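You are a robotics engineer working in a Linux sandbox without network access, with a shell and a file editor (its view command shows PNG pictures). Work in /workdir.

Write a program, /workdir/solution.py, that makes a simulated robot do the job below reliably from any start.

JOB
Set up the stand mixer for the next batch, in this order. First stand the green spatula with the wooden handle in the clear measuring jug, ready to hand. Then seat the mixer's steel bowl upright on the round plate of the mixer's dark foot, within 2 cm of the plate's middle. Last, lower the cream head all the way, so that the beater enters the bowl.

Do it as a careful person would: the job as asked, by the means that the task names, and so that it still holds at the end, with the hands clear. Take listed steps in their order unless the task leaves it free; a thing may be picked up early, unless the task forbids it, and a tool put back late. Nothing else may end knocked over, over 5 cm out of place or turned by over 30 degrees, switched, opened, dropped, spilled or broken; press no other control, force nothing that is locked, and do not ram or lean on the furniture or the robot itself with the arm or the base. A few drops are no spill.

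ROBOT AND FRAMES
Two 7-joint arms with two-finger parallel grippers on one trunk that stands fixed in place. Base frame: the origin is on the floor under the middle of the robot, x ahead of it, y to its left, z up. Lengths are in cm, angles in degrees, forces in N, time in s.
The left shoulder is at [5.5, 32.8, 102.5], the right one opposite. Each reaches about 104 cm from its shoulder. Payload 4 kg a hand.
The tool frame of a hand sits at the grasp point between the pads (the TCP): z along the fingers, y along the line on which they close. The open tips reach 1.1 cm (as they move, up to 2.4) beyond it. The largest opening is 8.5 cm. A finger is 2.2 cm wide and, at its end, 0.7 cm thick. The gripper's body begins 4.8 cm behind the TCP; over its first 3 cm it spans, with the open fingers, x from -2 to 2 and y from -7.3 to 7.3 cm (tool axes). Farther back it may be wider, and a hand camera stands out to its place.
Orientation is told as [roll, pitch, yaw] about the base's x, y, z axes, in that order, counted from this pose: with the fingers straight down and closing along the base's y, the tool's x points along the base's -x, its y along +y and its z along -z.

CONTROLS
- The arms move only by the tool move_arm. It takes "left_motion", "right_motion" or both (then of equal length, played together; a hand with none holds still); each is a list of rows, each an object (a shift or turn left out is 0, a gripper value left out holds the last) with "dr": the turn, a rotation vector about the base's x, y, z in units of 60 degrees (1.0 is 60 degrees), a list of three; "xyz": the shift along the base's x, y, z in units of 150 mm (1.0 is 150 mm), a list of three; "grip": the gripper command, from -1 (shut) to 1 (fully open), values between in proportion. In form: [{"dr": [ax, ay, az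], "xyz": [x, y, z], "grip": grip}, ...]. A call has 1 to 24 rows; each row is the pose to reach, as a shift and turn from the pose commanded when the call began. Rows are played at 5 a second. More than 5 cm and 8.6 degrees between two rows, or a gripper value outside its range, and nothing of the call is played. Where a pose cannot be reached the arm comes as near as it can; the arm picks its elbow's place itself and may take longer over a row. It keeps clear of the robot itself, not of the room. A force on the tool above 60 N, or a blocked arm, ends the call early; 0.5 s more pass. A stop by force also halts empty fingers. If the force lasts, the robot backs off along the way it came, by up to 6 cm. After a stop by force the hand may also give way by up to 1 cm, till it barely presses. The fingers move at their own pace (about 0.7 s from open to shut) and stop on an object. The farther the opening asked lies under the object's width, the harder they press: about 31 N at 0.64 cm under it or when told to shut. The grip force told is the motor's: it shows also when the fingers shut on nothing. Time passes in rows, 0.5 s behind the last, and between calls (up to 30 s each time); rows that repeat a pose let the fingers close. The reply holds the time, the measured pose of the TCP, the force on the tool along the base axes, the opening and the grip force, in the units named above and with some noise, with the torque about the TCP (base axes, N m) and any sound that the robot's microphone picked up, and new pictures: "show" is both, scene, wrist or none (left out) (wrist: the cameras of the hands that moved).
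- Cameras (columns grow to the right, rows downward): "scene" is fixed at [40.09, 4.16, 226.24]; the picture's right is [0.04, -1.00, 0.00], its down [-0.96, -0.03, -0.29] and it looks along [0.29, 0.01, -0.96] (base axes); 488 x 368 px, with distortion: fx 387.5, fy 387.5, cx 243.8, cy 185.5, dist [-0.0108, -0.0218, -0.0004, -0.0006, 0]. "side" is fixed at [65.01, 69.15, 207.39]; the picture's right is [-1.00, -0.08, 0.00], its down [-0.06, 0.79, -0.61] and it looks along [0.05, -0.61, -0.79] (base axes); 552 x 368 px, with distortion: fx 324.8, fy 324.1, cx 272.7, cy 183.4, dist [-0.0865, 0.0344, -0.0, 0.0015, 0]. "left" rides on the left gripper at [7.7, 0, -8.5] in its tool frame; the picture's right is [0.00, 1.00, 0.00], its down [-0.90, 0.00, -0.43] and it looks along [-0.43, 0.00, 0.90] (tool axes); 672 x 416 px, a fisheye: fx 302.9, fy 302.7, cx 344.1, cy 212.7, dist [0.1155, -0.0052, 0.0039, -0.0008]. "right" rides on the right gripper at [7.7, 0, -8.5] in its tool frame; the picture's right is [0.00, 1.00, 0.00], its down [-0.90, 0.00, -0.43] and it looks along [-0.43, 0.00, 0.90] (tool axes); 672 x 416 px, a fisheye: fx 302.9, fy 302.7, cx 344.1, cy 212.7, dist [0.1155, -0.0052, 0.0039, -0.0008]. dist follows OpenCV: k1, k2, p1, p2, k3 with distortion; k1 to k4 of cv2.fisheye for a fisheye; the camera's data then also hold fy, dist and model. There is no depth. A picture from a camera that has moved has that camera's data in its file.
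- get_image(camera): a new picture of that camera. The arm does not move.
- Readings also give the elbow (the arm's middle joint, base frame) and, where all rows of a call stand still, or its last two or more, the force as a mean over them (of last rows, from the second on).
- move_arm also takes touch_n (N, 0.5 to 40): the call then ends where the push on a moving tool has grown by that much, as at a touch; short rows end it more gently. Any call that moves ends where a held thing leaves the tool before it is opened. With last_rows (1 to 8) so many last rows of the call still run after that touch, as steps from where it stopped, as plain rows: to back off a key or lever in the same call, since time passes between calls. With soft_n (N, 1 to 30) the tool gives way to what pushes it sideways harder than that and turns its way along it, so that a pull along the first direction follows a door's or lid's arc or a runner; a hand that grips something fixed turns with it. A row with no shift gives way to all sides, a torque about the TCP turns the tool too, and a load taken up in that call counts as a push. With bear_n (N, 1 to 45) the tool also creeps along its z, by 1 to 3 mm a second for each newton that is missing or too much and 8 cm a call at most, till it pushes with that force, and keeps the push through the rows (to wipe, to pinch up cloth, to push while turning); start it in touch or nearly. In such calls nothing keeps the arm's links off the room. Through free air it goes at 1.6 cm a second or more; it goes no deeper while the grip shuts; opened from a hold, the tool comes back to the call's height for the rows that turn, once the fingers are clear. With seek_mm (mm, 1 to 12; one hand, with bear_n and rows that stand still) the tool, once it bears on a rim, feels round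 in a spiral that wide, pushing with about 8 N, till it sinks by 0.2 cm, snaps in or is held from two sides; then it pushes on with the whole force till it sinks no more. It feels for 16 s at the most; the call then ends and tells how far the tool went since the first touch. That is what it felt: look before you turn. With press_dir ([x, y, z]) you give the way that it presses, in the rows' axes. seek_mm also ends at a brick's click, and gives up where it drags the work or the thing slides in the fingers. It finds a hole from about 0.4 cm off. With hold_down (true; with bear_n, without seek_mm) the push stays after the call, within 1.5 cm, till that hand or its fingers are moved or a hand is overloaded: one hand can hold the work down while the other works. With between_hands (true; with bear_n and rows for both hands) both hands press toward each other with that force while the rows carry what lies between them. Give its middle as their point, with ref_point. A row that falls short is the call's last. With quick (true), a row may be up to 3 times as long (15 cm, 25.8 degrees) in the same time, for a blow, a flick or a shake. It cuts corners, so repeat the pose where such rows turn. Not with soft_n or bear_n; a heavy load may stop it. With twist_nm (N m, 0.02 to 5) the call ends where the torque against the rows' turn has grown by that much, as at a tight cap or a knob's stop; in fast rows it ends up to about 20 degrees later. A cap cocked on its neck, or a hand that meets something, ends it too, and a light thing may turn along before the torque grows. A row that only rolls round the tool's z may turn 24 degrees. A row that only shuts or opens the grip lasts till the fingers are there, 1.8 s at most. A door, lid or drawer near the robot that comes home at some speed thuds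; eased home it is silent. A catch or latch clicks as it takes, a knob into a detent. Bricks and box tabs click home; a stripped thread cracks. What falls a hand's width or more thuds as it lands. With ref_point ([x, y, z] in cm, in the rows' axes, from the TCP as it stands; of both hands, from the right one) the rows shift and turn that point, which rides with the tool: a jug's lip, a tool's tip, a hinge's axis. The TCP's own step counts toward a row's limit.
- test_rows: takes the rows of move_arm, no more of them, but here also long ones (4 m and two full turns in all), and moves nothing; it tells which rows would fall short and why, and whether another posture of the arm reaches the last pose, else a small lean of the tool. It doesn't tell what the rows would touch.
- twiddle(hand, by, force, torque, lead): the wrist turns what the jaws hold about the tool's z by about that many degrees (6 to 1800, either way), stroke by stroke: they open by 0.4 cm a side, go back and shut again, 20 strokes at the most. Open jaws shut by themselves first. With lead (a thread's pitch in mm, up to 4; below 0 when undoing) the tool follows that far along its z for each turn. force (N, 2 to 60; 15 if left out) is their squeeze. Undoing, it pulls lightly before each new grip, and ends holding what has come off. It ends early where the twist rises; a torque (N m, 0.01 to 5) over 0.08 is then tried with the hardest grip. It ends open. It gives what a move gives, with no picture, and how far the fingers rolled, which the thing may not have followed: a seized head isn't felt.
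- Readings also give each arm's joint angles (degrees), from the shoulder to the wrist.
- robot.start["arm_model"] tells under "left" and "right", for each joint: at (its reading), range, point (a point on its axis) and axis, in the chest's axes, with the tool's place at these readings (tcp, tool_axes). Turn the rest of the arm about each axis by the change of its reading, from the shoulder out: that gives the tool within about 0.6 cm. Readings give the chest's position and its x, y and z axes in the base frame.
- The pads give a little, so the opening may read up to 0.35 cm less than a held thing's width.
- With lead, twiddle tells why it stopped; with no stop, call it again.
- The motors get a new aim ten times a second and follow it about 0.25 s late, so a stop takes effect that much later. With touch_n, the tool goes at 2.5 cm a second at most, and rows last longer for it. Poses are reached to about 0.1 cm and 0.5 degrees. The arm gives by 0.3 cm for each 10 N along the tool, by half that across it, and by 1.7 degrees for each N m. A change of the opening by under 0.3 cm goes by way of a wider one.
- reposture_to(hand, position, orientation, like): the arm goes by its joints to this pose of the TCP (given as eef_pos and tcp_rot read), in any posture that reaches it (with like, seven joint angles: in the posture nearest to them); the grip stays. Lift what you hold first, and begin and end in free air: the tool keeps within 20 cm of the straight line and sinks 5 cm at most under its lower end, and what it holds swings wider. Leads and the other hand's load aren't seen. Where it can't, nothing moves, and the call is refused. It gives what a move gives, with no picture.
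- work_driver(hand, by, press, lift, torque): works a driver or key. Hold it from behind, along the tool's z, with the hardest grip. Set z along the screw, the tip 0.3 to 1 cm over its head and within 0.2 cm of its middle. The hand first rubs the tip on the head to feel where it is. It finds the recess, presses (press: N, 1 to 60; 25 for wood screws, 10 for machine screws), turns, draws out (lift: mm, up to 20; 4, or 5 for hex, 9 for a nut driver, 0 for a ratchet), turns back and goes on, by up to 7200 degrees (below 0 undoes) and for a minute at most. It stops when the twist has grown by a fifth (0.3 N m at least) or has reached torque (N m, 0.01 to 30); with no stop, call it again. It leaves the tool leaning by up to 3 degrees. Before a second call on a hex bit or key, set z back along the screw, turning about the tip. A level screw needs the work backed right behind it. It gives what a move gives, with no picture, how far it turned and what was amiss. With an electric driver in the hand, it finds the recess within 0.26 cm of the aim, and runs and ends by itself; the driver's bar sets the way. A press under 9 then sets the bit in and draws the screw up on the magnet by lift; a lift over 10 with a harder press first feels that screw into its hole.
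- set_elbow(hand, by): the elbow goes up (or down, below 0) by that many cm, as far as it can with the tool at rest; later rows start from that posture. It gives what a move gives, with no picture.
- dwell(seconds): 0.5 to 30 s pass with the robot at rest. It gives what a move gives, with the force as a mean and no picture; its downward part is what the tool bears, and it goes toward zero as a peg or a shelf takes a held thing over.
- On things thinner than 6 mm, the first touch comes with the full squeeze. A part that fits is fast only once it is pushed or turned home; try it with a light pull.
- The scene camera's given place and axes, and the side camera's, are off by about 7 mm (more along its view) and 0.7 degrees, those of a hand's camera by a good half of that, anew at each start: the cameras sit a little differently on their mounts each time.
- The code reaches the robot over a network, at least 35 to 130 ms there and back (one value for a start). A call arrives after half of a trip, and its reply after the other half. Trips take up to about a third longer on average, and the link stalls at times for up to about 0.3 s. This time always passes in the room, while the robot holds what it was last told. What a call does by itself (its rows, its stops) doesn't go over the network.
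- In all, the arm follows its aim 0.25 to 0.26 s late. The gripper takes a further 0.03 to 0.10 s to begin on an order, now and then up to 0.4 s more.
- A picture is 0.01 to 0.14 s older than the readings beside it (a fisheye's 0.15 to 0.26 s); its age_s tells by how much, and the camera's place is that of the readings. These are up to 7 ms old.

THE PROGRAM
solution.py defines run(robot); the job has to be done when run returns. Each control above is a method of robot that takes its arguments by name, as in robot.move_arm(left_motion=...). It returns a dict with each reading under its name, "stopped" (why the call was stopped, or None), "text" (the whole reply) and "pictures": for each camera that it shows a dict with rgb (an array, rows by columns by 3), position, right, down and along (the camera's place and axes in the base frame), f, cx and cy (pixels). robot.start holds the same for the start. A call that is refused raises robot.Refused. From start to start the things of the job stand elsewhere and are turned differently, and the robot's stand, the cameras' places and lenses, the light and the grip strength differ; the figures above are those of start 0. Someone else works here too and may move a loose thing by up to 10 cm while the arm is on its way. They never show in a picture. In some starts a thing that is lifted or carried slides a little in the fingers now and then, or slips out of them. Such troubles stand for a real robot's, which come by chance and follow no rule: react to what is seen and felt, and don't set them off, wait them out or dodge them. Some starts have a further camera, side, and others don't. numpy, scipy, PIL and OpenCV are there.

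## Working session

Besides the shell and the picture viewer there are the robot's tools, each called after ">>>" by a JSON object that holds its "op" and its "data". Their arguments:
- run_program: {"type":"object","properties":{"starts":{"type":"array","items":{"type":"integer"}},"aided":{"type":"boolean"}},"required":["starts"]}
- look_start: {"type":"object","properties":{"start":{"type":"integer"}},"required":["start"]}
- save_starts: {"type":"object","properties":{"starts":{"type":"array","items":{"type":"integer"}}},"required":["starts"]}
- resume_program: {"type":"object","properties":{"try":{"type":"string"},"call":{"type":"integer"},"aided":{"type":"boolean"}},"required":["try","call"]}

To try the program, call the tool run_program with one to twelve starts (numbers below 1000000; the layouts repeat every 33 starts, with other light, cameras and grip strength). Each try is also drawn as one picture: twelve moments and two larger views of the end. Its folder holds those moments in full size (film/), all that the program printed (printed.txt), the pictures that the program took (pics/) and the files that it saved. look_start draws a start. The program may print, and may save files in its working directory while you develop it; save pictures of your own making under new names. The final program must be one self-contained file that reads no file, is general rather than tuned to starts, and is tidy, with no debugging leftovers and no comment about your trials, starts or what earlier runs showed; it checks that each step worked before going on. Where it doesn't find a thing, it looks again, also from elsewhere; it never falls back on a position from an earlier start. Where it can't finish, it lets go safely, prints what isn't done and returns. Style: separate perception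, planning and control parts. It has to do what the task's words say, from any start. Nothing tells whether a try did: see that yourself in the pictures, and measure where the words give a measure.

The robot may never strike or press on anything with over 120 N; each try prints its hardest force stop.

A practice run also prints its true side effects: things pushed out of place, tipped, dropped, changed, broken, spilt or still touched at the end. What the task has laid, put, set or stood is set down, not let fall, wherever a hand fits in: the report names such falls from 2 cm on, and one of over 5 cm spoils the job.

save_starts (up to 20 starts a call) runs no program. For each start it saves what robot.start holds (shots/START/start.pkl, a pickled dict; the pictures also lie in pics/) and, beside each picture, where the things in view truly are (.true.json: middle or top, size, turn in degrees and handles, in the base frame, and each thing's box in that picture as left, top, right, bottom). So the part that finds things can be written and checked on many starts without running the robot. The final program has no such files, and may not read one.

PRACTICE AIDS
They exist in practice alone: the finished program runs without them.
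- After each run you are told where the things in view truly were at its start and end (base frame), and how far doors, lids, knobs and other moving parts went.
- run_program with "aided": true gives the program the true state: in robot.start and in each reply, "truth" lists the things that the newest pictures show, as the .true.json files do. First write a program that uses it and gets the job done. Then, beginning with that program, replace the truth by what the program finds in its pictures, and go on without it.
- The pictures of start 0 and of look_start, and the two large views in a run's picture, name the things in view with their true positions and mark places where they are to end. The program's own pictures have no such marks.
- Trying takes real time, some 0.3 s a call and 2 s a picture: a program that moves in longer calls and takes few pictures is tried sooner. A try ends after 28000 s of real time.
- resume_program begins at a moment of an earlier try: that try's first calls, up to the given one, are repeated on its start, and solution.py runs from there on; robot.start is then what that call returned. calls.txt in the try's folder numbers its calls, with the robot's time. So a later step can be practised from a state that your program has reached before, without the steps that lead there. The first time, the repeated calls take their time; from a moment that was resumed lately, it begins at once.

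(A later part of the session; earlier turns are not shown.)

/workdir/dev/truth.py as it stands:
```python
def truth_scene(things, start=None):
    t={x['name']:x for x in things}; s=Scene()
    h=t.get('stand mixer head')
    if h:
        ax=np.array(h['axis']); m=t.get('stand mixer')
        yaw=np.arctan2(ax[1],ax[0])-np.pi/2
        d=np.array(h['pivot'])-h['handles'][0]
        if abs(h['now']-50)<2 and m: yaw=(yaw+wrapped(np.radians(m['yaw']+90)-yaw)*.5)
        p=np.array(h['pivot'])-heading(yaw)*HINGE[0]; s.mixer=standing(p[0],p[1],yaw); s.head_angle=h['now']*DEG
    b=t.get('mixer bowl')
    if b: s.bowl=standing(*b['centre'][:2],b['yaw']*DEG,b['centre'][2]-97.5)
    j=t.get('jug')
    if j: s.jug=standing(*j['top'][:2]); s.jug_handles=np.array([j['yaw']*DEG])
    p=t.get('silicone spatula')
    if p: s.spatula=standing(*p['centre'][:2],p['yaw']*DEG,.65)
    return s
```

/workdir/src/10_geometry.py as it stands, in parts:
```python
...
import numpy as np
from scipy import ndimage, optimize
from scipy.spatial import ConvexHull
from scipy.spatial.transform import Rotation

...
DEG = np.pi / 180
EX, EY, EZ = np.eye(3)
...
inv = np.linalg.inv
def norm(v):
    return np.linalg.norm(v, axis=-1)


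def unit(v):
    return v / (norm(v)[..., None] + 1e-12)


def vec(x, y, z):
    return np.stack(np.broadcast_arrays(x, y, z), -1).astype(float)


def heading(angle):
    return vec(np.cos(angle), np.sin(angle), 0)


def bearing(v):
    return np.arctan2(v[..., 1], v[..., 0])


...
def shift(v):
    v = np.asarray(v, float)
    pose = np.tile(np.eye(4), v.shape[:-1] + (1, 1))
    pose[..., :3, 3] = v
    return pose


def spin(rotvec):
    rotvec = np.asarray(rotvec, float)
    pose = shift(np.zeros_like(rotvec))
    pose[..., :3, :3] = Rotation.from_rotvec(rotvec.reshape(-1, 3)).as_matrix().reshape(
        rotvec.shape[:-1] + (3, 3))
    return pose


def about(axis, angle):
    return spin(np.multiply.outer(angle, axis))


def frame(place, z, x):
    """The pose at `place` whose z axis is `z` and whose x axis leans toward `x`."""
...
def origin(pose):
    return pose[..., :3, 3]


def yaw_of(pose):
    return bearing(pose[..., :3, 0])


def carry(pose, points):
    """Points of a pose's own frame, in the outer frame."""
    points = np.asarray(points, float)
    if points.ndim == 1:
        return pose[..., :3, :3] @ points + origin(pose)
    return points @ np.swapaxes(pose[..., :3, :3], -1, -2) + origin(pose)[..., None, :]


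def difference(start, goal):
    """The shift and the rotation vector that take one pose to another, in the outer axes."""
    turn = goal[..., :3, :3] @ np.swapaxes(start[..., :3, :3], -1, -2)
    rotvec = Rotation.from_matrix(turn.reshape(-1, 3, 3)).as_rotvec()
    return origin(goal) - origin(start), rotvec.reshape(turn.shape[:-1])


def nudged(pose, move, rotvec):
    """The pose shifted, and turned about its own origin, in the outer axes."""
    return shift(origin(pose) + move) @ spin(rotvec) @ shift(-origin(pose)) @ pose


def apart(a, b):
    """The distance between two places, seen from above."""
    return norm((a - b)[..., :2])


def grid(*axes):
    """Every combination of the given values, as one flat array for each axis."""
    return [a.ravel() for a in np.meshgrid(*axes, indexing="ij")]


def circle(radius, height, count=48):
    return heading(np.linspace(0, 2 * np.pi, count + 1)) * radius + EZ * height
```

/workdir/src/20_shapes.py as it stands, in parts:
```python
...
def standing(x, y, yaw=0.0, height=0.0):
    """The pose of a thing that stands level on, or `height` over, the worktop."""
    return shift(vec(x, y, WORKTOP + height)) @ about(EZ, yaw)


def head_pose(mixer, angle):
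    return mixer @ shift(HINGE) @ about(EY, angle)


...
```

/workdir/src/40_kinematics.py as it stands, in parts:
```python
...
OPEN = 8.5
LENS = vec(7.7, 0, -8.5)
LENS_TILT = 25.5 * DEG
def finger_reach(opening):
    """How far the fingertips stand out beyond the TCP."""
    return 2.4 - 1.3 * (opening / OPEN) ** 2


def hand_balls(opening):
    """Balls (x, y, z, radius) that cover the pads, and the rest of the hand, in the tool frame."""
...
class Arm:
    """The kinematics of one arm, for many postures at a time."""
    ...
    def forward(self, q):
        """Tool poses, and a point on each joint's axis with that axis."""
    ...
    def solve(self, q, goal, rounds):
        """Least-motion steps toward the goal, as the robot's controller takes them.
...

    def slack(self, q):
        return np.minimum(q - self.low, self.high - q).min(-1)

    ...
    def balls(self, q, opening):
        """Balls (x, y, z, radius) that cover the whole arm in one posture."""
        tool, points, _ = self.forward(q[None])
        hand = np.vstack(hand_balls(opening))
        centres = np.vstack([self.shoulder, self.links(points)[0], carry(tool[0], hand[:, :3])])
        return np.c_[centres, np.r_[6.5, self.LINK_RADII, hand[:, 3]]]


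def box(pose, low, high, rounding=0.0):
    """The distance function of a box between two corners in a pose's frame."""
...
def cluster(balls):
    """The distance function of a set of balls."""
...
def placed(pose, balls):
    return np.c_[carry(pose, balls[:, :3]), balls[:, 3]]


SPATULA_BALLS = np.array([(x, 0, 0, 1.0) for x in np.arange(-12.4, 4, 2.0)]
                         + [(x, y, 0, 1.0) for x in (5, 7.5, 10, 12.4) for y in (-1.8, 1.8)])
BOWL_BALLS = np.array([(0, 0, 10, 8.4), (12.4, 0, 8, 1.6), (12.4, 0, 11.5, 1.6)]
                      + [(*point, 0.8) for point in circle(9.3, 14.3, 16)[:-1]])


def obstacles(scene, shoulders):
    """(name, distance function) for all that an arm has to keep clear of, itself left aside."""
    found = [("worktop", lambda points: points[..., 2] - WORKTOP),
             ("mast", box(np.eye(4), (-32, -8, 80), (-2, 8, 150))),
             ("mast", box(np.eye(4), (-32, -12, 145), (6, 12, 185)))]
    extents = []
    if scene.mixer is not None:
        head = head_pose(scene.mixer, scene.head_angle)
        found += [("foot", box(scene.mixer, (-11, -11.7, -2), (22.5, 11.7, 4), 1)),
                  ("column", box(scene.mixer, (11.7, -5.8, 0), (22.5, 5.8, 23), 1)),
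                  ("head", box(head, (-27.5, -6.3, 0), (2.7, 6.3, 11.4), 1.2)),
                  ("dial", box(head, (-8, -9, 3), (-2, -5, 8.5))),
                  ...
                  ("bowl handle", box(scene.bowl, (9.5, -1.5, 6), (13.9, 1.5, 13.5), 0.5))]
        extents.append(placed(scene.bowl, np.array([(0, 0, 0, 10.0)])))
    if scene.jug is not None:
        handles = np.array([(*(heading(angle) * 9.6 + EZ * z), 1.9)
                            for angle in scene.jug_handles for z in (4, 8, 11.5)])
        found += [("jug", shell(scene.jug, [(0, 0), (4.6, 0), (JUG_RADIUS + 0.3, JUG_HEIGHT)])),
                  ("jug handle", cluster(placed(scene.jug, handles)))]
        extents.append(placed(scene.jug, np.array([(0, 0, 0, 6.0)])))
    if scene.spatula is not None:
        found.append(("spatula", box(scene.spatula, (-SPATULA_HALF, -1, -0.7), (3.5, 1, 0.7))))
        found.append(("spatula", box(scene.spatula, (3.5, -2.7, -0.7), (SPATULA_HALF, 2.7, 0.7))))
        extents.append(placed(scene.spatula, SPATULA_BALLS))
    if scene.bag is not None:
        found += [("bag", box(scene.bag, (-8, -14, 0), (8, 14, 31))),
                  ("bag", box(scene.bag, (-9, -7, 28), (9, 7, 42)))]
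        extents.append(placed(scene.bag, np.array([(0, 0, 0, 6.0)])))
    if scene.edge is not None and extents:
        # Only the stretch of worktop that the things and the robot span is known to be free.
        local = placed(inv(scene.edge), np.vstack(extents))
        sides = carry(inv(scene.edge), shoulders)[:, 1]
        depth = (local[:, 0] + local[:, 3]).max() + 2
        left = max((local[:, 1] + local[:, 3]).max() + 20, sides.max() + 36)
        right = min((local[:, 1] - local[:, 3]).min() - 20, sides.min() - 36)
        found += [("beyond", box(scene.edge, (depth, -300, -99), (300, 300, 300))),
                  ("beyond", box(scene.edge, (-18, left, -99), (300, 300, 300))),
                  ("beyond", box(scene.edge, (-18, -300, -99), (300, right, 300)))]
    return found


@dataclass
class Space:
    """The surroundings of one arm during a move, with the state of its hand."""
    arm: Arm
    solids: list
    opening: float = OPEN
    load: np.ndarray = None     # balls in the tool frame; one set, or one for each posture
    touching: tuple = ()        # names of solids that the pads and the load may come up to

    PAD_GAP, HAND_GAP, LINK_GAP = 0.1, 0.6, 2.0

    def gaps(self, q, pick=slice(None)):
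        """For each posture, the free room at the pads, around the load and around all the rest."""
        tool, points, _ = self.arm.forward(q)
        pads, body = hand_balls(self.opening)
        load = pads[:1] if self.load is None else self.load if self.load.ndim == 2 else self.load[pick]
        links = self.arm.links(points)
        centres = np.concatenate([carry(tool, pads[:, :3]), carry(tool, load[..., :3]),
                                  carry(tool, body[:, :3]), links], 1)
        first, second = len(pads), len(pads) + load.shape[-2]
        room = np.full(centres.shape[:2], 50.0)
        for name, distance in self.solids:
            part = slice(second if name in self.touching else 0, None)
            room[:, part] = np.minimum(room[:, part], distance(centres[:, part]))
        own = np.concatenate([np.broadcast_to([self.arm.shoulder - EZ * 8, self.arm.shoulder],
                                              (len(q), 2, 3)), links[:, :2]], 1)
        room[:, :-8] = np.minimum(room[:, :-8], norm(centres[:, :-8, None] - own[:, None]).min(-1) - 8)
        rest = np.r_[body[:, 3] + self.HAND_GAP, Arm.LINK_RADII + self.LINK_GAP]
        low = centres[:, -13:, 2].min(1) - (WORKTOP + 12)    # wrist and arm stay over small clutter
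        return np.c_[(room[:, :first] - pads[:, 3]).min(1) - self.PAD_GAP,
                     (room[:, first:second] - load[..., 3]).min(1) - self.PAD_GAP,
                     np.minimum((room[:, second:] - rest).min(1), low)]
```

View /workdir/dev/t.png

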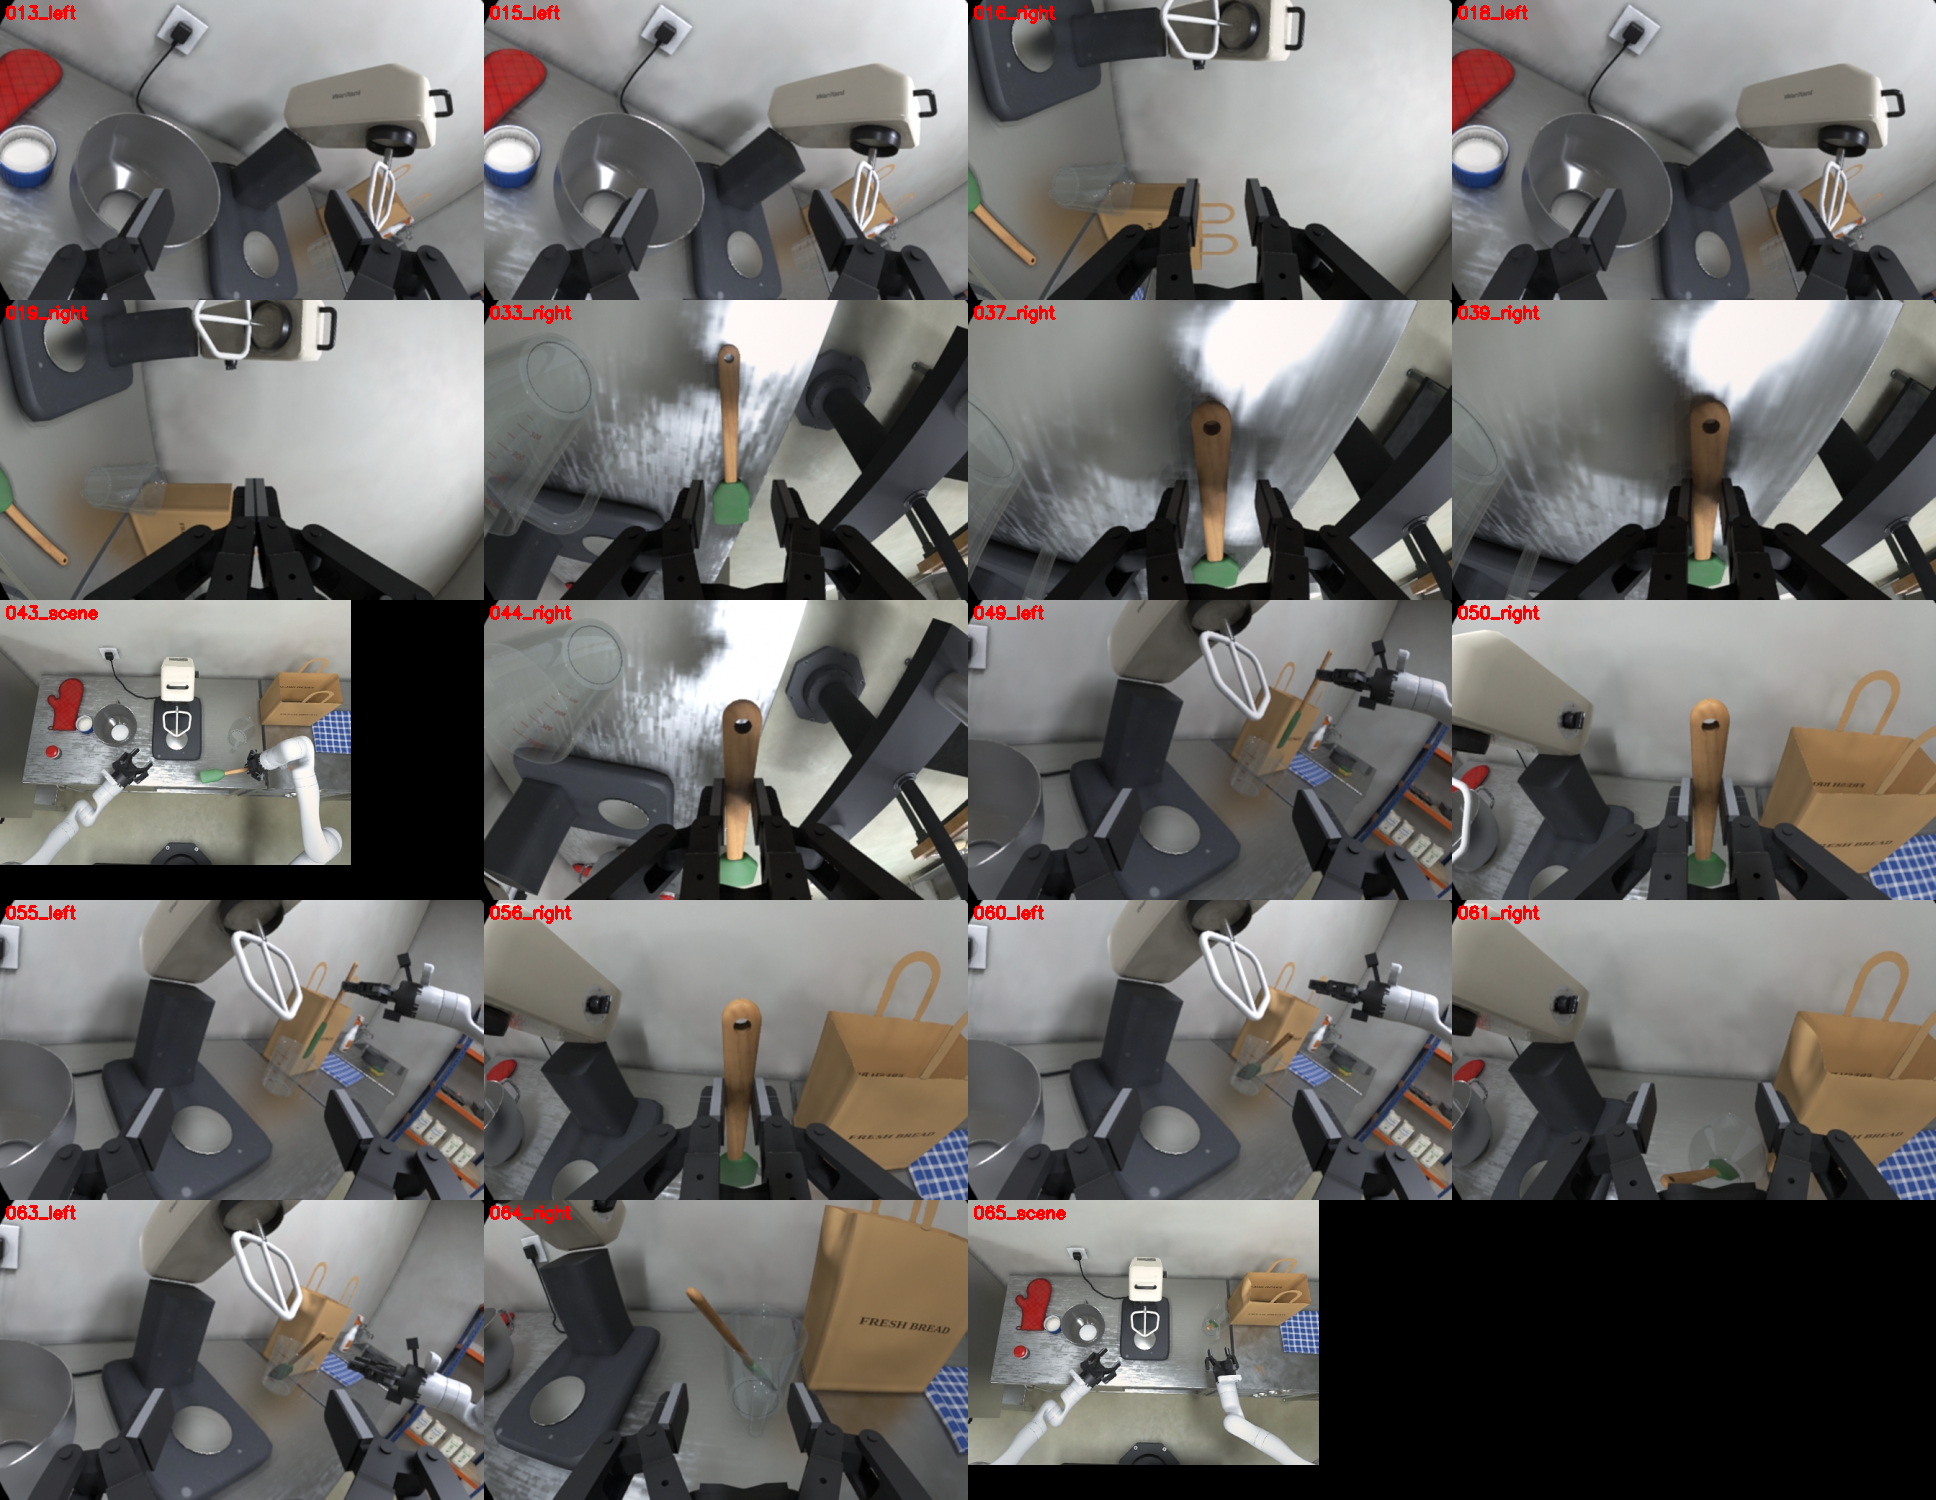

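```bash
cd /workdir && python - <<'E'
import re
p='src/10_geometry.py'; s=open(p).read()
s=s.replace('''def apart(a, b):''','''def between(start, goal, part):
    move, rotvec = difference(start, goal)
    return nudged(start, move * part, rotvec * part)


def apart(a, b):''')
s=s.replace("from scipy import ndimage, optimize\n","from scipy import ndimage, optimize\nfrom scipy.sparse.csgraph import dijkstra\n")
open(p,'w').write(s)

p='src/40_kinematics.py'; s=open(p).read()
s=s[:s.index('@dataclass\nclass Space:')]+'''@dataclass
class Space:
    """The surroundings of one arm during a move, with the state of its hand."""
    arm: Arm
    solids: list
    opening: float = OPEN
    load: np.ndarray = None     # balls in the tool frame; one set, or one for each candidate
    touching: tuple = ()        # names of solids that the pads and the load may come up to

    PAD_GAP, HAND_GAP, LINK_GAP = 0.1, 0.6, 2.0

    def hand_gaps(self, tool, pick=slice(None)):
        """For each tool pose, the free room at the pads, around the load and around the hand."""
        pads, body = hand_balls(self.opening)
        load = pads[:1] if self.load is None else self.load if self.load.ndim == 2 else self.load[pick]
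        centres = np.concatenate([carry(tool, balls[..., :3]) for balls in (pads, load, body)], 1)
        first, second = len(pads), len(pads) + load.shape[-2]
        room = np.full(centres.shape[:2], 50.0)
        for name, distance in self.solids:
            part = slice(second if name in self.touching else 0, None)
            room[:, part] = np.minimum(room[:, part], distance(centres[:, part]))
        return np.c_[(room[:, :first] - pads[:, 3]).min(1) - self.PAD_GAP,
                     (room[:, first:second] - load[..., 3]).min(1) - self.PAD_GAP,
                     (room[:, second:] - body[:, 3]).min(1) - self.HAND_GAP]

    def link_gap(self, points):
        """For each posture, the free room around the arm, which also stays over small clutter."""
        links = self.arm.links(points)
        room = np.minimum.reduce([distance(links) for _, distance in self.solids])
        return np.minimum((room - Arm.LINK_RADII).min(1) - self.LINK_GAP,
                          links[:, 2:, 2].min(1) - (WORKTOP + 13))

    def gap(self, q):
        """For each posture, the least free room of the hand, its load and the arm."""
        tool, points, _ = self.arm.forward(q)
        carried = carry(tool, (hand_balls(self.opening)[1] if self.load is None else self.load)[:, :3])
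        own = norm(carried[:, :, None] - self.arm.links(points)[:, None, :5]).min((1, 2)) - 10
        return np.minimum.reduce([self.hand_gaps(tool).min(1), self.link_gap(points), own])
'''
s=s.replace('''    def slack(self, q):''','''    @cached_property
    def samples(self):
        """Random postures with the elbow up and the hand in front, and their tool poses."""
        q = np.random.default_rng(0).uniform(self.low + 10 * DEG, self.high - 10 * DEG, (120000, 7))
        q = q[(np.abs(q[:, 0]) < 140 * DEG) & (np.abs(q[:, 1]) < 80 * DEG)]
        tool, points, _ = self.forward(q)
        usual = ((points[:, 3, 2] > self.shoulder[2] + 10) & (points[:, 5, 2] > WORKTOP + 12)
                 & (points[:, 5, 0] > -10) & (tool[:, 2, 2] < 0.4))
        return q[usual], tool[usual]

    def seeds(self, goals, count):
        """For each goal, the sampled postures whose tool poses are nearest to it."""
        def key(tool):
            return np.c_[carry(tool, WRIST) / 25, tool[:, :3, 2], tool[:, :3, 0] / 2]
        q, tool = self.samples
        return q[cKDTree(key(tool)).query(key(goals), count)[1]]

    def reaches(self, tool):
        return np.abs(norm(carry(tool, WRIST) - self.shoulder) - 50) < 23

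    def slack(self, q):''')
s=s.replace("LENS = vec(7.7, 0, -8.5)","WRIST = vec(0, 0, -31)\nLENS = vec(7.7, 0, -8.5)")
s=s.replace('''def obstacles(scene, shoulders):
    """(name, distance function) for all that an arm has to keep clear of, itself left aside."""
    found = [("worktop", lambda points: points[..., 2] - WORKTOP),
''','''def obstacles(scene, shoulders):
    """(name, distance function) for all that the arms have to keep clear of, each other aside."""
    found = [("worktop", lambda points: points[..., 2] - WORKTOP),
''')
s=s.replace('''BOWL_BALLS = np.array([(0, 0, 10, 8.4), (12.4, 0, 8, 1.6), (12.4, 0, 11.5, 1.6)]
                      + [(*point, 0.8) for point in circle(9.3, 14.3, 16)[:-1]])''','''BOWL_BALLS = np.array([(0, 0, 8.6, 8.6)] + [(*point, 0.8) for point in circle(9.3, 14.3, 16)[:-1]]
                      + [(12, y, z, 1.7) for y in (-2.5, 2.5) for z in (8, 11.5)])''')
s=s.replace('''    if scene.spatula is not None:
        found.append(("spatula", box(scene.spatula, (-SPATULA_HALF, -1, -0.7), (3.5, 1, 0.7))))
        found.append(("spatula", box(scene.spatula, (3.5, -2.7, -0.7), (SPATULA_HALF, 2.7, 0.7))))
        extents.append(placed(scene.spatula, SPATULA_BALLS))
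''','''    if scene.spatula is not None:
        found += [("spatula", box(scene.spatula, (-SPATULA_HALF, -1, -0.7), (3.5, 1, 0.7))),
                  ("spatula", box(scene.spatula, (3.5, -2.7, -0.7), (SPATULA_HALF, 2.7, 0.7)))]
        extents.append(placed(scene.spatula, SPATULA_BALLS))
''')
s=s.replace('''    if scene.edge is not None and extents:
''','''    if scene.mixer is None or scene.edge is None:
        found.append(("unseen", lambda points: 52 - apart(points[..., None, :], shoulders).min(-1)))
    else:
''')
s=s.replace('''        depth = (local[:, 0] + local[:, 3]).max() + 2
''','''        depth = max((local[:, 0] + local[:, 3]).max() + 2, 50)
''')
open(p,'w').write(s)
p='src/10_geometry.py'; s=open(p).read()
s=s.replace("import ConvexHull","import ConvexHull, cKDTree")
open(p,'w').write(s)
E
cat > src/50_motion.py <<'E'


# ======================================================================================
# Planning: postures and routes
# ======================================================================================

@dataclass
class Leg:
    """A straight move of the tool, with one goal for each candidate."""
    name: str
    goal: np.ndarray
    space: Space
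    steps: int = 1


@dataclass
class Plan:
    """The chosen candidate: its tool poses by name, and the postures that the arm passes."""
    arm: Arm
    cost: float
    choice: int
    poses: dict
    postures: np.ndarray


def shortfall(value, wanted):
    return np.maximum(1 - value / wanted, 0) ** 2


def stations(legs, pick):
    """The tool poses along the legs for some of the candidates, each with its space."""
    for before, leg in zip(legs[:1] + legs, legs):
        for step in range(1, leg.steps + 1):
            yield between(before.goal[pick], leg.goal[pick], step / leg.steps), leg.space


def crowding(legs, pick):
    """The cost of the hand's nearness to things along the legs; infinite where it would touch."""
    least = np.full((len(pick), 3), 50.0)
    for tool, space in stations(legs, pick):
        free = least.min(1) > 0
        if free.any():
            least[free] = np.minimum(least[free], space.hand_gaps(tool[free], pick[free]))
    return np.where(least.min(1) > 0, shortfall(least, np.array([1.0, 1.5, 3.0])) @ [3, 3, 4], np.inf)


def rehearse(q, legs, pick):
    """Follow the legs from the given postures as the arm would: the costs, and the postures passed."""
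    arm = legs[0].space.arm
    strain, passed = np.zeros(len(q)), [q]
    for tool, space in stations(legs, pick):
        q, arrived = arm.solve(q, tool, 3)
        points, jerk = arm.forward(q)[1], np.abs(q - passed[-1]).max(1)
        gap = space.link_gap(points)
        here = (4 * shortfall(arm.slack(q), 25 * DEG) + 3 * shortfall(np.abs(q[:, 5]), 25 * DEG)
                + 4 * shortfall(gap, 5) + 3 * shortfall(points[:, 3, 2] - arm.shoulder[2], 25)
                + (jerk / (20 * DEG)) ** 2)
        strain = np.maximum(strain, np.where(arrived & (gap > 0) & (jerk < 35 * DEG), here, np.inf))
        passed.append(q)
    return strain, np.stack(passed[1:], 1)


def choose(posture, legs, dislike, stay=False):
    """The best candidate and a posture to begin it in (with `stay`, the present one), or None."""
    arm, best = legs[0].space.arm, None
    usable = np.logical_and.reduce([arm.reaches(leg.goal) for leg in legs] + [np.isfinite(dislike)])
    order = np.flatnonzero(usable)
    order = order[np.argsort(dislike[order], kind="stable")]
    for first in range(0, len(order), 150):
        pick = order[first:first + 150]
        if best and (dislike[pick[0]] + 0.5 + first / 600 > best.cost):
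            break
        cost = dislike[pick] + crowding(legs, pick)
        good = np.argsort(cost)[:60]
        good = good[cost[good] < (best.cost if best else np.inf)]
        if not len(good):
            continue
        q = np.tile(posture, (len(good), 1, 1))
        if not stay:
            q = np.concatenate([q, arm.seeds(legs[0].goal[pick[good]], max(9, 200 // len(good)))], 1)
        good = np.repeat(good, q.shape[1])
        q, arrived = arm.solve(q.reshape(-1, 7), legs[0].goal[pick[good]], 14)
        if not arrived.any():
            continue
        q, pick, cost = q[arrived], pick[good[arrived]], cost[good[arrived]]
        strain, passed = rehearse(q, legs, pick)
        cost = cost + strain + 0.25 * norm(q - posture)
        top = cost.argmin()
        if cost[top] < (best.cost if best else np.inf):
            poses = {leg.name: leg.goal[pick[top]] for leg in legs}
            best = Plan(arm, cost[top], pick[top], poses, passed[top])
    return best


def plan_route(space, start, goal, edge=None):
    """Postures that lead through free air from start to goal, or None.

    With the worktop's edge given, routes that keep the hand low over the worktop are preferred."""
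    arm, rng = space.arm, np.random.default_rng(0)
    ends = np.array([start, goal])
    end_gaps, end_tools = space.gap(ends), arm.forward(ends)[0]
    drawn = np.array([carry(end_tools, -EZ * 12), origin(end_tools) + EZ * 12]).reshape(-1, 3)
    escapes = np.tile(end_tools, (2, 1, 1))
    escapes[:, :3, 3] = drawn
    spread = rng.uniform(0.1, 0.8, (500, 1)) * rng.normal(size=(500, 7))
    nodes = np.vstack([arm.solve(np.tile(ends, (2, 1)), escapes, 8)[0],
                       start + (goal - start) * rng.uniform(0, 1, (500, 1)) + spread])
    nodes = nodes[arm.slack(nodes) > 3 * DEG]
    nodes = np.vstack([ends, nodes[space.gap(nodes) > 4][:220]])

    def toll(a, b):
        """The cost of going straight from one posture to another; infinite where it isn't free."""
        q = np.linspace(a, b, int(np.abs(b - a).max() / (2.5 * DEG)) + 2)
        tool = arm.forward(q)[0]
        travel = norm(origin(tool)[:, None] - origin(end_tools)) + 10 * norm(q[:, None] - ends)
        margin = np.minimum((end_gaps - 0.4 + 0.15 * travel).min(1), 3)
        if (space.gap(q) < margin).any():
            return np.inf
        if edge is None:
            return norm(b - a) + 0.2
        over = np.maximum(8 - carry(inv(edge), origin(tool))[:, 0], 0) / 4
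        high = np.maximum(origin(tool)[:, 2] - origin(end_tools)[:, 2].max(), 0) / 10
        return norm(b - a) * (1 + np.mean(over + high)) + 0.2

    tolls, known = norm(nodes[:, None] - nodes) + 0.2, set()
    for attempt in range(500):
        lengths, before = dijkstra(tolls, indices=0, return_predecessors=True)
        if np.isinf(lengths[1]):
            break
        route = [1]
        while route[0]:
            route.insert(0, before[route[0]])
        fresh = [pair for pair in zip(route, route[1:]) if pair not in known]
        if not fresh:
            return nodes[route]
        for a, b in fresh:
            cost = toll(nodes[a], nodes[b])
            tolls[a, b] = tolls[b, a] = cost if attempt < 150 or np.isinf(cost) else tolls[a, b]
            known |= {(a, b), (b, a)}
    return None
E
cat > src/55_plans.py <<'E'


# ======================================================================================
# Planning: the moves of the job
# ======================================================================================

PINCH = 4.4     # the opening with which the fingers go over the handle, the rim or the bar


@dataclass
class Planner:
    """Plans for one arm from its present posture, amid the scene and the other arm."""
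    arm: Arm
    posture: np.ndarray
    scene: Scene
    shoulders: np.ndarray
    other: np.ndarray       # balls that cover the other arm

    def space(self, opening=OPEN, load=None, touching=(), **changes):
        solids = obstacles(replace(self.scene, **changes), self.shoulders)
        return Space(self.arm, solids + [("arm", cluster(self.other + [0, 0, 0, 2]))], opening, load, touching)

    def view(self, target, eyes, dislike, ignore=()):
        """Put the hand's camera at one of the places `eyes`, with a clear sight of the target."""
        space = self.space()
        rays = eyes[:, None] + (target - eyes)[:, None] * np.linspace(0, 0.85, 18)[:, None]
        sight = np.minimum.reduce([distance(rays).min(1) for name, distance in space.solids
                                   if name not in ("worktop", "unseen", "beyond") + ignore])
        index, aim, roll = grid(np.arange(len(eyes)), np.array([-4, 6, 16]) * DEG,
                                np.array([0, -35, 35]) * DEG)
        along = unit(target - eyes[index])
        up = EZ + 0.3 * heading(bearing(target - self.arm.shoulder))
        tool = frame(eyes[index], along, up) @ about(EZ, roll) @ about(EY, LENS_TILT - aim) @ shift(-LENS)
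        dislike = (dislike + 6 * shortfall(sight, 6))[index] + np.abs(aim - 10 * DEG) * 3 + np.abs(roll)
        return choose(self.posture, [Leg("view", tool, space)], dislike)

    def overview(self, target, swing=0.0):
        """Look at the target from over the own shoulder, out of the other arm's way."""
        toward = bearing(target - self.arm.shoulder) + swing
        outward = np.sign(self.arm.shoulder[1]) * EY
        ahead, aside, height = grid([22, 28, 34], [0, 6, 12], [32, 38, 44])
        eyes = self.arm.shoulder + heading(toward) * ahead[:, None] + np.outer(aside, outward) + np.outer(height, EZ)
        return self.view(target, eyes, np.abs(ahead - 28) / 10 + np.abs(aside - 6) / 10 + np.abs(height - 38) / 10,
                         tuple(name for name, _ in self.space().solids))

    def close_view(self, target, distance, elevation, side, ignore=(), shun=()):
        """Look at the target from about that distance, elevation and side, not from where shunned."""
        far, high, turn = grid(distance * np.array([0.85, 1, 1.2, 1.45, 1.8]),
                               np.minimum(elevation + np.arange(-30, 21, 10) * DEG, 85 * DEG),
                               np.arange(-180, 180, 20) * DEG)
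        eyes = target + far[:, None] * (heading(side + turn) * np.cos(high)[:, None] + np.outer(np.sin(high), EZ))
        dislike = 4 * np.abs(np.log(far / distance)) + 3 * np.abs(high - elevation) + np.abs(turn) * np.cos(high)
        for place in shun:
            dislike = dislike + 6 * shortfall(norm(eyes - place), 25)
        return self.view(target, eyes, dislike, ignore)

    # ---- spatula

    def spatula_pick(self, stay=False):
        """Pinch the handle from above, with the blade on the side away from the hand's camera."""
        tilt, back = grid(np.array([10, 0, 20]) * DEG, [7.0, 8.5])
        blade = heading(yaw_of(self.scene.spatula))
        along = np.outer(np.sin(tilt), blade) - np.outer(np.cos(tilt), EZ)
        tips = origin(self.scene.spatula) - np.outer(back, blade)
        tips[:, 2] += 0.15 - SPATULA_MID + 1.1 * np.sin(tilt)
        grasp = frame(tips - along * finger_reach(1.8), along, -blade)
        held = inv(grasp) @ self.scene.spatula
        load = np.array([placed(pose, SPATULA_BALLS) for pose in held])
        free, near = self.space(PINCH), self.space(PINCH, touching=("worktop", "spatula"))
        legs = [Leg("hover", shift(EZ * 8) @ grasp, free), Leg("grasp", grasp, near, 3),
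                Leg("lift", shift(EZ * 7) @ grasp, self.space(1.8, load, ("worktop",), spatula=None), 2)]
        return choose(self.posture, legs, np.abs(tilt - 10 * DEG) * 3 + (back - 7) / 3, stay)

    def spatula_stand(self, held, stay=False):
        """Lower the blade to the jug's floor, lean the handle against the rim and draw back."""
        facing, way = grid(np.arange(0, 360, 10) * DEG, [-1, 1])
        toward = heading(facing) * way[:, None]
        flat = heading(facing) * np.sign((inv(held)[:3, 2])[2])
        tip = origin(self.scene.jug) + EZ * JUG_FLOOR - toward * 0.8
        upright = frame(tip, flat, -EZ) @ shift(-SPATULA_TIP)
        lean = np.arctan2(JUG_RADIUS - 0.3 - SPATULA_MID + 0.3, JUG_HEIGHT - JUG_FLOOR)
        leant = shift(tip) @ spin(np.cross(EZ, toward) * lean) @ shift(-tip) @ upright @ inv(held)
        down, load = upright @ inv(held), placed(held, SPATULA_BALLS)
        inside = self.space(1.8, load, ("worktop", "jug"), spatula=None)
        legs = [Leg("hover", shift(EZ * (JUG_HEIGHT + 3)) @ down, self.space(1.8, load, spatula=None)),
                Leg("down", down, inside, 5), Leg("leant", leant, inside, 3),
                Leg("clear", shift(EZ * 2) @ leant @ shift(-EZ * 9), self.space(PINCH + 1.5, spatula=None), 3)]
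        return choose(self.posture, legs, np.where(way > 0, 0, 0.3), stay)

    # ---- bowl

    def bowl_way(self, start):
        """Places through which the lifted bowl goes to the plate, clear of the other things."""
        plate = origin(self.scene.mixer)
        if apart(start, plate) < 5:
            return [start, start]
        solids = [distance for name, distance in self.space(bowl=None).solids if name not in ("worktop", "foot", "arm")]
        side, x, y = grid(np.arange(120, 241, 30) * DEG, np.arange(-40, 41, 5), np.arange(-40, 41, 5))
        entry = plate + 4 * heading(yaw_of(self.scene.mixer) + side)
        corner = (start + plate) / 2 + vec(x, y, 0)
        part = np.linspace(0, 1, 12)[:, None, None]
        way = np.concatenate([start + (corner - start) * part, corner + (entry - corner) * part])
        way[..., 2] = WORKTOP + BOWL_LIFT + BOWL_HEIGHT - 4
        room = np.minimum.reduce([distance(way) for distance in solids]) - BOWL_RADIUS
        over = np.maximum(6 - carry(inv(self.scene.edge), way)[..., 0], 0).mean(0)
        cost = (apart(corner, start) + apart(corner, entry) + 100 * shortfall(room, 6).mean(0) + 3 * over
                + 0.3 * np.abs(apart(corner, start) - apart(corner, entry)) + 1000 * (room[2:].min(0) < 1))
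        return [corner[cost.argmin()], entry[cost.argmin()]]

    def bowl_legs(self, bowl, held, turn):
        """The legs that take the held bowl from a lifted pose onto the plate, and the hand away."""
        plate, start = origin(self.scene.mixer), origin(bowl)
        corner, entry = self.bowl_way(start)
        share = apart(corner, start) / (apart(corner, start) + apart(corner, entry) + 1e-6)
        lift = BOWL_LIFT if apart(start, plate) > 5 else PLATE_TOP + 1.5

        def tool(place, part, height):
            return standing(place[0], place[1], yaw_of(bowl) + turn * part, height) @ inv(held)
        load = np.concatenate([carry(held, BOWL_BALLS[:, :3]), np.tile(BOWL_BALLS[:, 3:], (len(held), 1, 1))], 2)
        carrying = self.space(0.6, load, ("worktop", "foot"), bowl=None)
        seated = tool(plate, 1, PLATE_TOP)
        empty = self.space(PINCH, bowl=None)
        legs = [Leg("level", tool(start, 0, lift), carrying, 2)]
        for name, a, b, first, last in (("corner", start, corner, 0, share), ("entry", corner, entry, share, 1)):
            legs += [Leg(f"{name} {step}", tool(a + (b - a) * step / 6, first + (last - first) * step / 6, lift),
                         carrying) for step in range(1, 7)]
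        return legs + [Leg("over", tool(plate, 1, PLATE_TOP + 1.5), carrying), Leg("seated", seated, carrying),
                       Leg("clear", shift(EZ * 2.5) @ seated @ shift(-EZ * 5), empty, 3)]

    def bowl_pick(self, stay=False):
        """Pinch the rim where the same grip can also set the bowl down under the raised head."""
        bowl = self.scene.bowl
        spot, tilt, flip, turn = grid(np.arange(45, 316, 15) * DEG, np.array([-45, -30, -15, 0, 15, 30, 45]) * DEG,
                                      [-1, 1], np.arange(-160, 161, 20) * DEG)
        tangent = heading(spot + np.pi / 2) * flip[:, None]
        along = tangent * np.sin(tilt)[:, None] - np.outer(np.cos(tilt), EZ)
        pads = heading(spot) * (BOWL_RADIUS - 0.1) + EZ * (BOWL_HEIGHT - 2.2)
        held = inv(frame(pads - 0.5 * along, along, tangent))
        grasp = bowl @ inv(held)
        legs = [Leg("hover", shift(EZ * 2.5) @ grasp @ shift(-EZ * 5), self.space(PINCH)),
                Leg("grasp", grasp, self.space(PINCH, touching=("bowl",)), 3)] + self.bowl_legs(bowl, held, turn)
        dislike = 0.8 * np.abs(turn) + 1.5 * np.abs(tilt - 25 * DEG)
        if stay:
            dislike += 5 * norm(difference(self.arm.forward(self.posture[None])[0], grasp)[1])
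        return choose(self.posture, legs, dislike, stay)

    def bowl_seat(self, held):
        """Go on from the present posture with the bowl as it lies in the hand."""
        tool = self.arm.forward(self.posture[None])[0]
        turn = np.arange(-170, 171, 10) * DEG
        legs = self.bowl_legs(tool[0] @ held, np.tile(held, (len(turn), 1, 1)), turn)
        here = Leg("here", np.tile(tool, (len(turn), 1, 1)), replace(legs[0].space, solids=legs[0].space.solids[:1]))
        return choose(self.posture, [here] + legs, 0.8 * np.abs(turn), stay=True)

    # ---- head

    def head_pull(self, stay=False):
        """Put the fingers around the bar on the head's nose and follow its arc to the stop."""
        mixer, raised = self.scene.mixer, self.scene.head_angle
        first, last, skew, flip = grid(np.array([10, 25, 40, 55, 70]) * DEG, np.array([0, 12, 25, 40]) * DEG,
                                       np.arange(-60, 61, 15) * DEG, [-1, 1])

        def tool(angle):
            pitch = last + (first - last) * angle / HEAD_RAISED
            square = frame(np.zeros(3), vec(np.cos(pitch), 0, -np.sin(pitch)), np.outer(flip, EY))
            bar = carry(head_pose(np.eye(4), angle), BAR)
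            return mixer @ shift(bar) @ square @ about(EY, skew) @ shift(-EZ * 0.9)
        around = ("bar",)
        legs = [Leg("hover", tool(raised) @ shift(-EZ * 8), self.space(BAR_OPENING)),
                Leg("grasp", tool(raised), self.space(BAR_OPENING, touching=around), 3)]
        legs += [Leg(f"arc {step}", tool(angle), self.space(2, touching=around, head_angle=angle))
                 for step, angle in enumerate(np.linspace(raised, 0, 11)[1:])]
        legs += [Leg("beyond", tool(-2.5 * DEG), self.space(2, touching=around, head_angle=-2.5 * DEG)),
                 Leg("clear", tool(0) @ shift(-EZ * 8), self.space(2.8, touching=around, head_angle=0), 3)]
        dislike = 1.5 * (np.abs(first - 40 * DEG) + np.abs(last - 12 * DEG)) + 2 * skew ** 2
        if stay:
            dislike += 5 * norm(difference(self.arm.forward(self.posture[None])[0], tool(raised))[1])
        return choose(self.posture, legs, dislike, stay)
E
sed -i 's/^PINCH = 4.4 .*/PINCH = 4.4         # the opening with which the fingers go over the handle or the rim\nBAR_OPENING = 3.6\nBOWL_LIFT = 7.5     # clears the mixer'"'"'s foot and small clutter, yet passes under the raised beater/' src/55_plans.py
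cat > dev/lib.py <<'E'
import glob,pickle,json,time,sys,os
os.chdir('/workdir')
for f in sorted(glob.glob('src/*.py'))+['dev/truth.py']:
    exec(compile(open(f).read(),f,'exec'))
def start_of(s): return pickle.load(open(f'shots/{s}/start.pkl','rb'))
def things_of(s):
    out={}
    for f in glob.glob(f'shots/{s}/pics/*.true.json'):
        for t in json.load(open(f))['things']: out[t['name']]=t
    return list(out.values())
np.set_printoptions(precision=2,suppress=True,linewidth=160)
E
python - <<'E'
exec(open('/workdir/dev/lib.py').read())
for s in range(23):
    t={x['name']:x for x in things_of(s)}
    print(s,[ (k,t[k]['centre'],t[k].get('corners')) for k in t if 'bag' in k],[k for k in t if k not in ('silicone spatula','jug','mixer bowl','stand mixer','stand mixer head','measuring jug','dial','kitchen timer','paper bread bag','stand mixer beater')])
E
```

```text
0 [] []
1 [] []
2 [] []
3 [] []
4 [] []
5 [] []
6 [] []
7 [] []
8 [] []
9 [] []
10 [('paper bread bag', [23.1, -103.7, 104.5], [[37.0, -99.5, 91.7], [27.4, -89.9, 119.6], [9.3, -107.9, 96.6], [18.9, -117.6, 119.6]])] []
11 [] []
12 [] []
13 [] []
14 [] []
15 [] []
16 [] []
17 [] []
18 [] []
19 [] []
20 [] []
21 [] []
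22 [] []
```

```bash
cd /workdir && cat > dev/p1.py <<'E'
exec(open('/workdir/dev/lib.py').read())
def deg(q): return np.degrees(q).round().astype(int)
for s in map(int,sys.argv[1:]):
    st=start_of(s); sc=truth_scene(things_of(s))
    sc.edge=standing(45,0) if s!=10 else standing(30,-40,-45*DEG)
    arms={h:Arm(st,h) for h in HANDS}; sh=np.array([a.shoulder for a in arms.values()])
    q={h:np.radians(st[h+'_joint angles']) for h in HANDS}
    def P(h):
        o='left' if h=='right' else 'right'
        return Planner(arms[h],q[h],sc,sh,arms[o].balls(q[o],OPEN))
    def show(name,f):
        out={}
        for h in HANDS:
            t=time.time(); p=f(P(h)); out[h]=p
            print(f'  {name:8s}{h:6s} {time.time()-t:4.1f}s', None if p is None else (f'cost {p.cost:.2f}',p.choice,deg(p.postures[0]),deg(p.postures[-1])))
        return out
    print('start',s)
    r=show('overview',lambda p:p.overview(origin(sc.mixer)+EZ*10))
    for h in HANDS:
        t=time.time(); ro=plan_route(P(h).space(),q[h],r[h].postures[0]); print('   route',None if ro is None else len(ro),'%.1fs'%(time.time()-t)); q[h]=r[h].postures[0]
    show('jugview',lambda p:p.close_view(origin(sc.jug)+EZ*4,36,65*DEG,bearing(p.arm.shoulder-origin(sc.jug)),('jug','jug handle')))
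    r=show('pick',lambda p:p.spatula_pick())
    pk=[p for p in r.values() if p]
    if pk:
        held=inv(pk[0].poses['grasp'])@sc.spatula
        show('stand',lambda p:p.spatula_stand(held))
    sc.spatula=None
    show('bowl',lambda p:p.bowl_pick())
    sc.bowl=sc.mixer@shift(EZ*4)@about(EZ,2)
    show('head',lambda p:p.head_pull())
E
python dev/p1.py 0 7 10 20
```

```text
start 0Traceback (most recent call last):
  File "/workdir/dev/p1.py", line 18, in <module>
    r=show('overview',lambda p:p.overview(origin(sc.mixer)+EZ*10))
  File "/workdir/dev/p1.py", line 14, in show
    t=time.time(); p=f(P(h)); out[h]=p
                     ~^^^^^^
  File "/workdir/dev/p1.py", line 18, in <lambda>
    r=show('overview',lambda p:p.overview(origin(sc.mixer)+EZ*10))
                               ~~~~~~~~~~^^^^^^^^^^^^^^^^^^^^^^^^
  File "src/55_plans.py", line 45, in overview
    return self.view(target, eyes, np.abs(ahead - 28) / 10 + np.abs(aside - 6) / 10 + np.abs(height - 38) / 10,
           ~~~~~~~~~^^^^^^^^^^^^^^^^^^^^^^^^^^^^^^^^^^^^^^^^^^^^^^^^^^^^^^^^^^^^^^^^^^^^^^^^^^^^^^^^^^^^^^^^^^^
                     tuple(name for name, _ in self.space().solids))
                     ^^^^^^^^^^^^^^^^^^^^^^^^^^^^^^^^^^^^^^^^^^^^^^^
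  File "src/55_plans.py", line 29, in view
    sight = np.minimum.reduce([distance(rays).min(1) for name, distance in space.solids
                               if name not in ("worktop", "unseen", "beyond") + ignore])
ValueError: zero-size array to reduction operation minimum which has no identity
```

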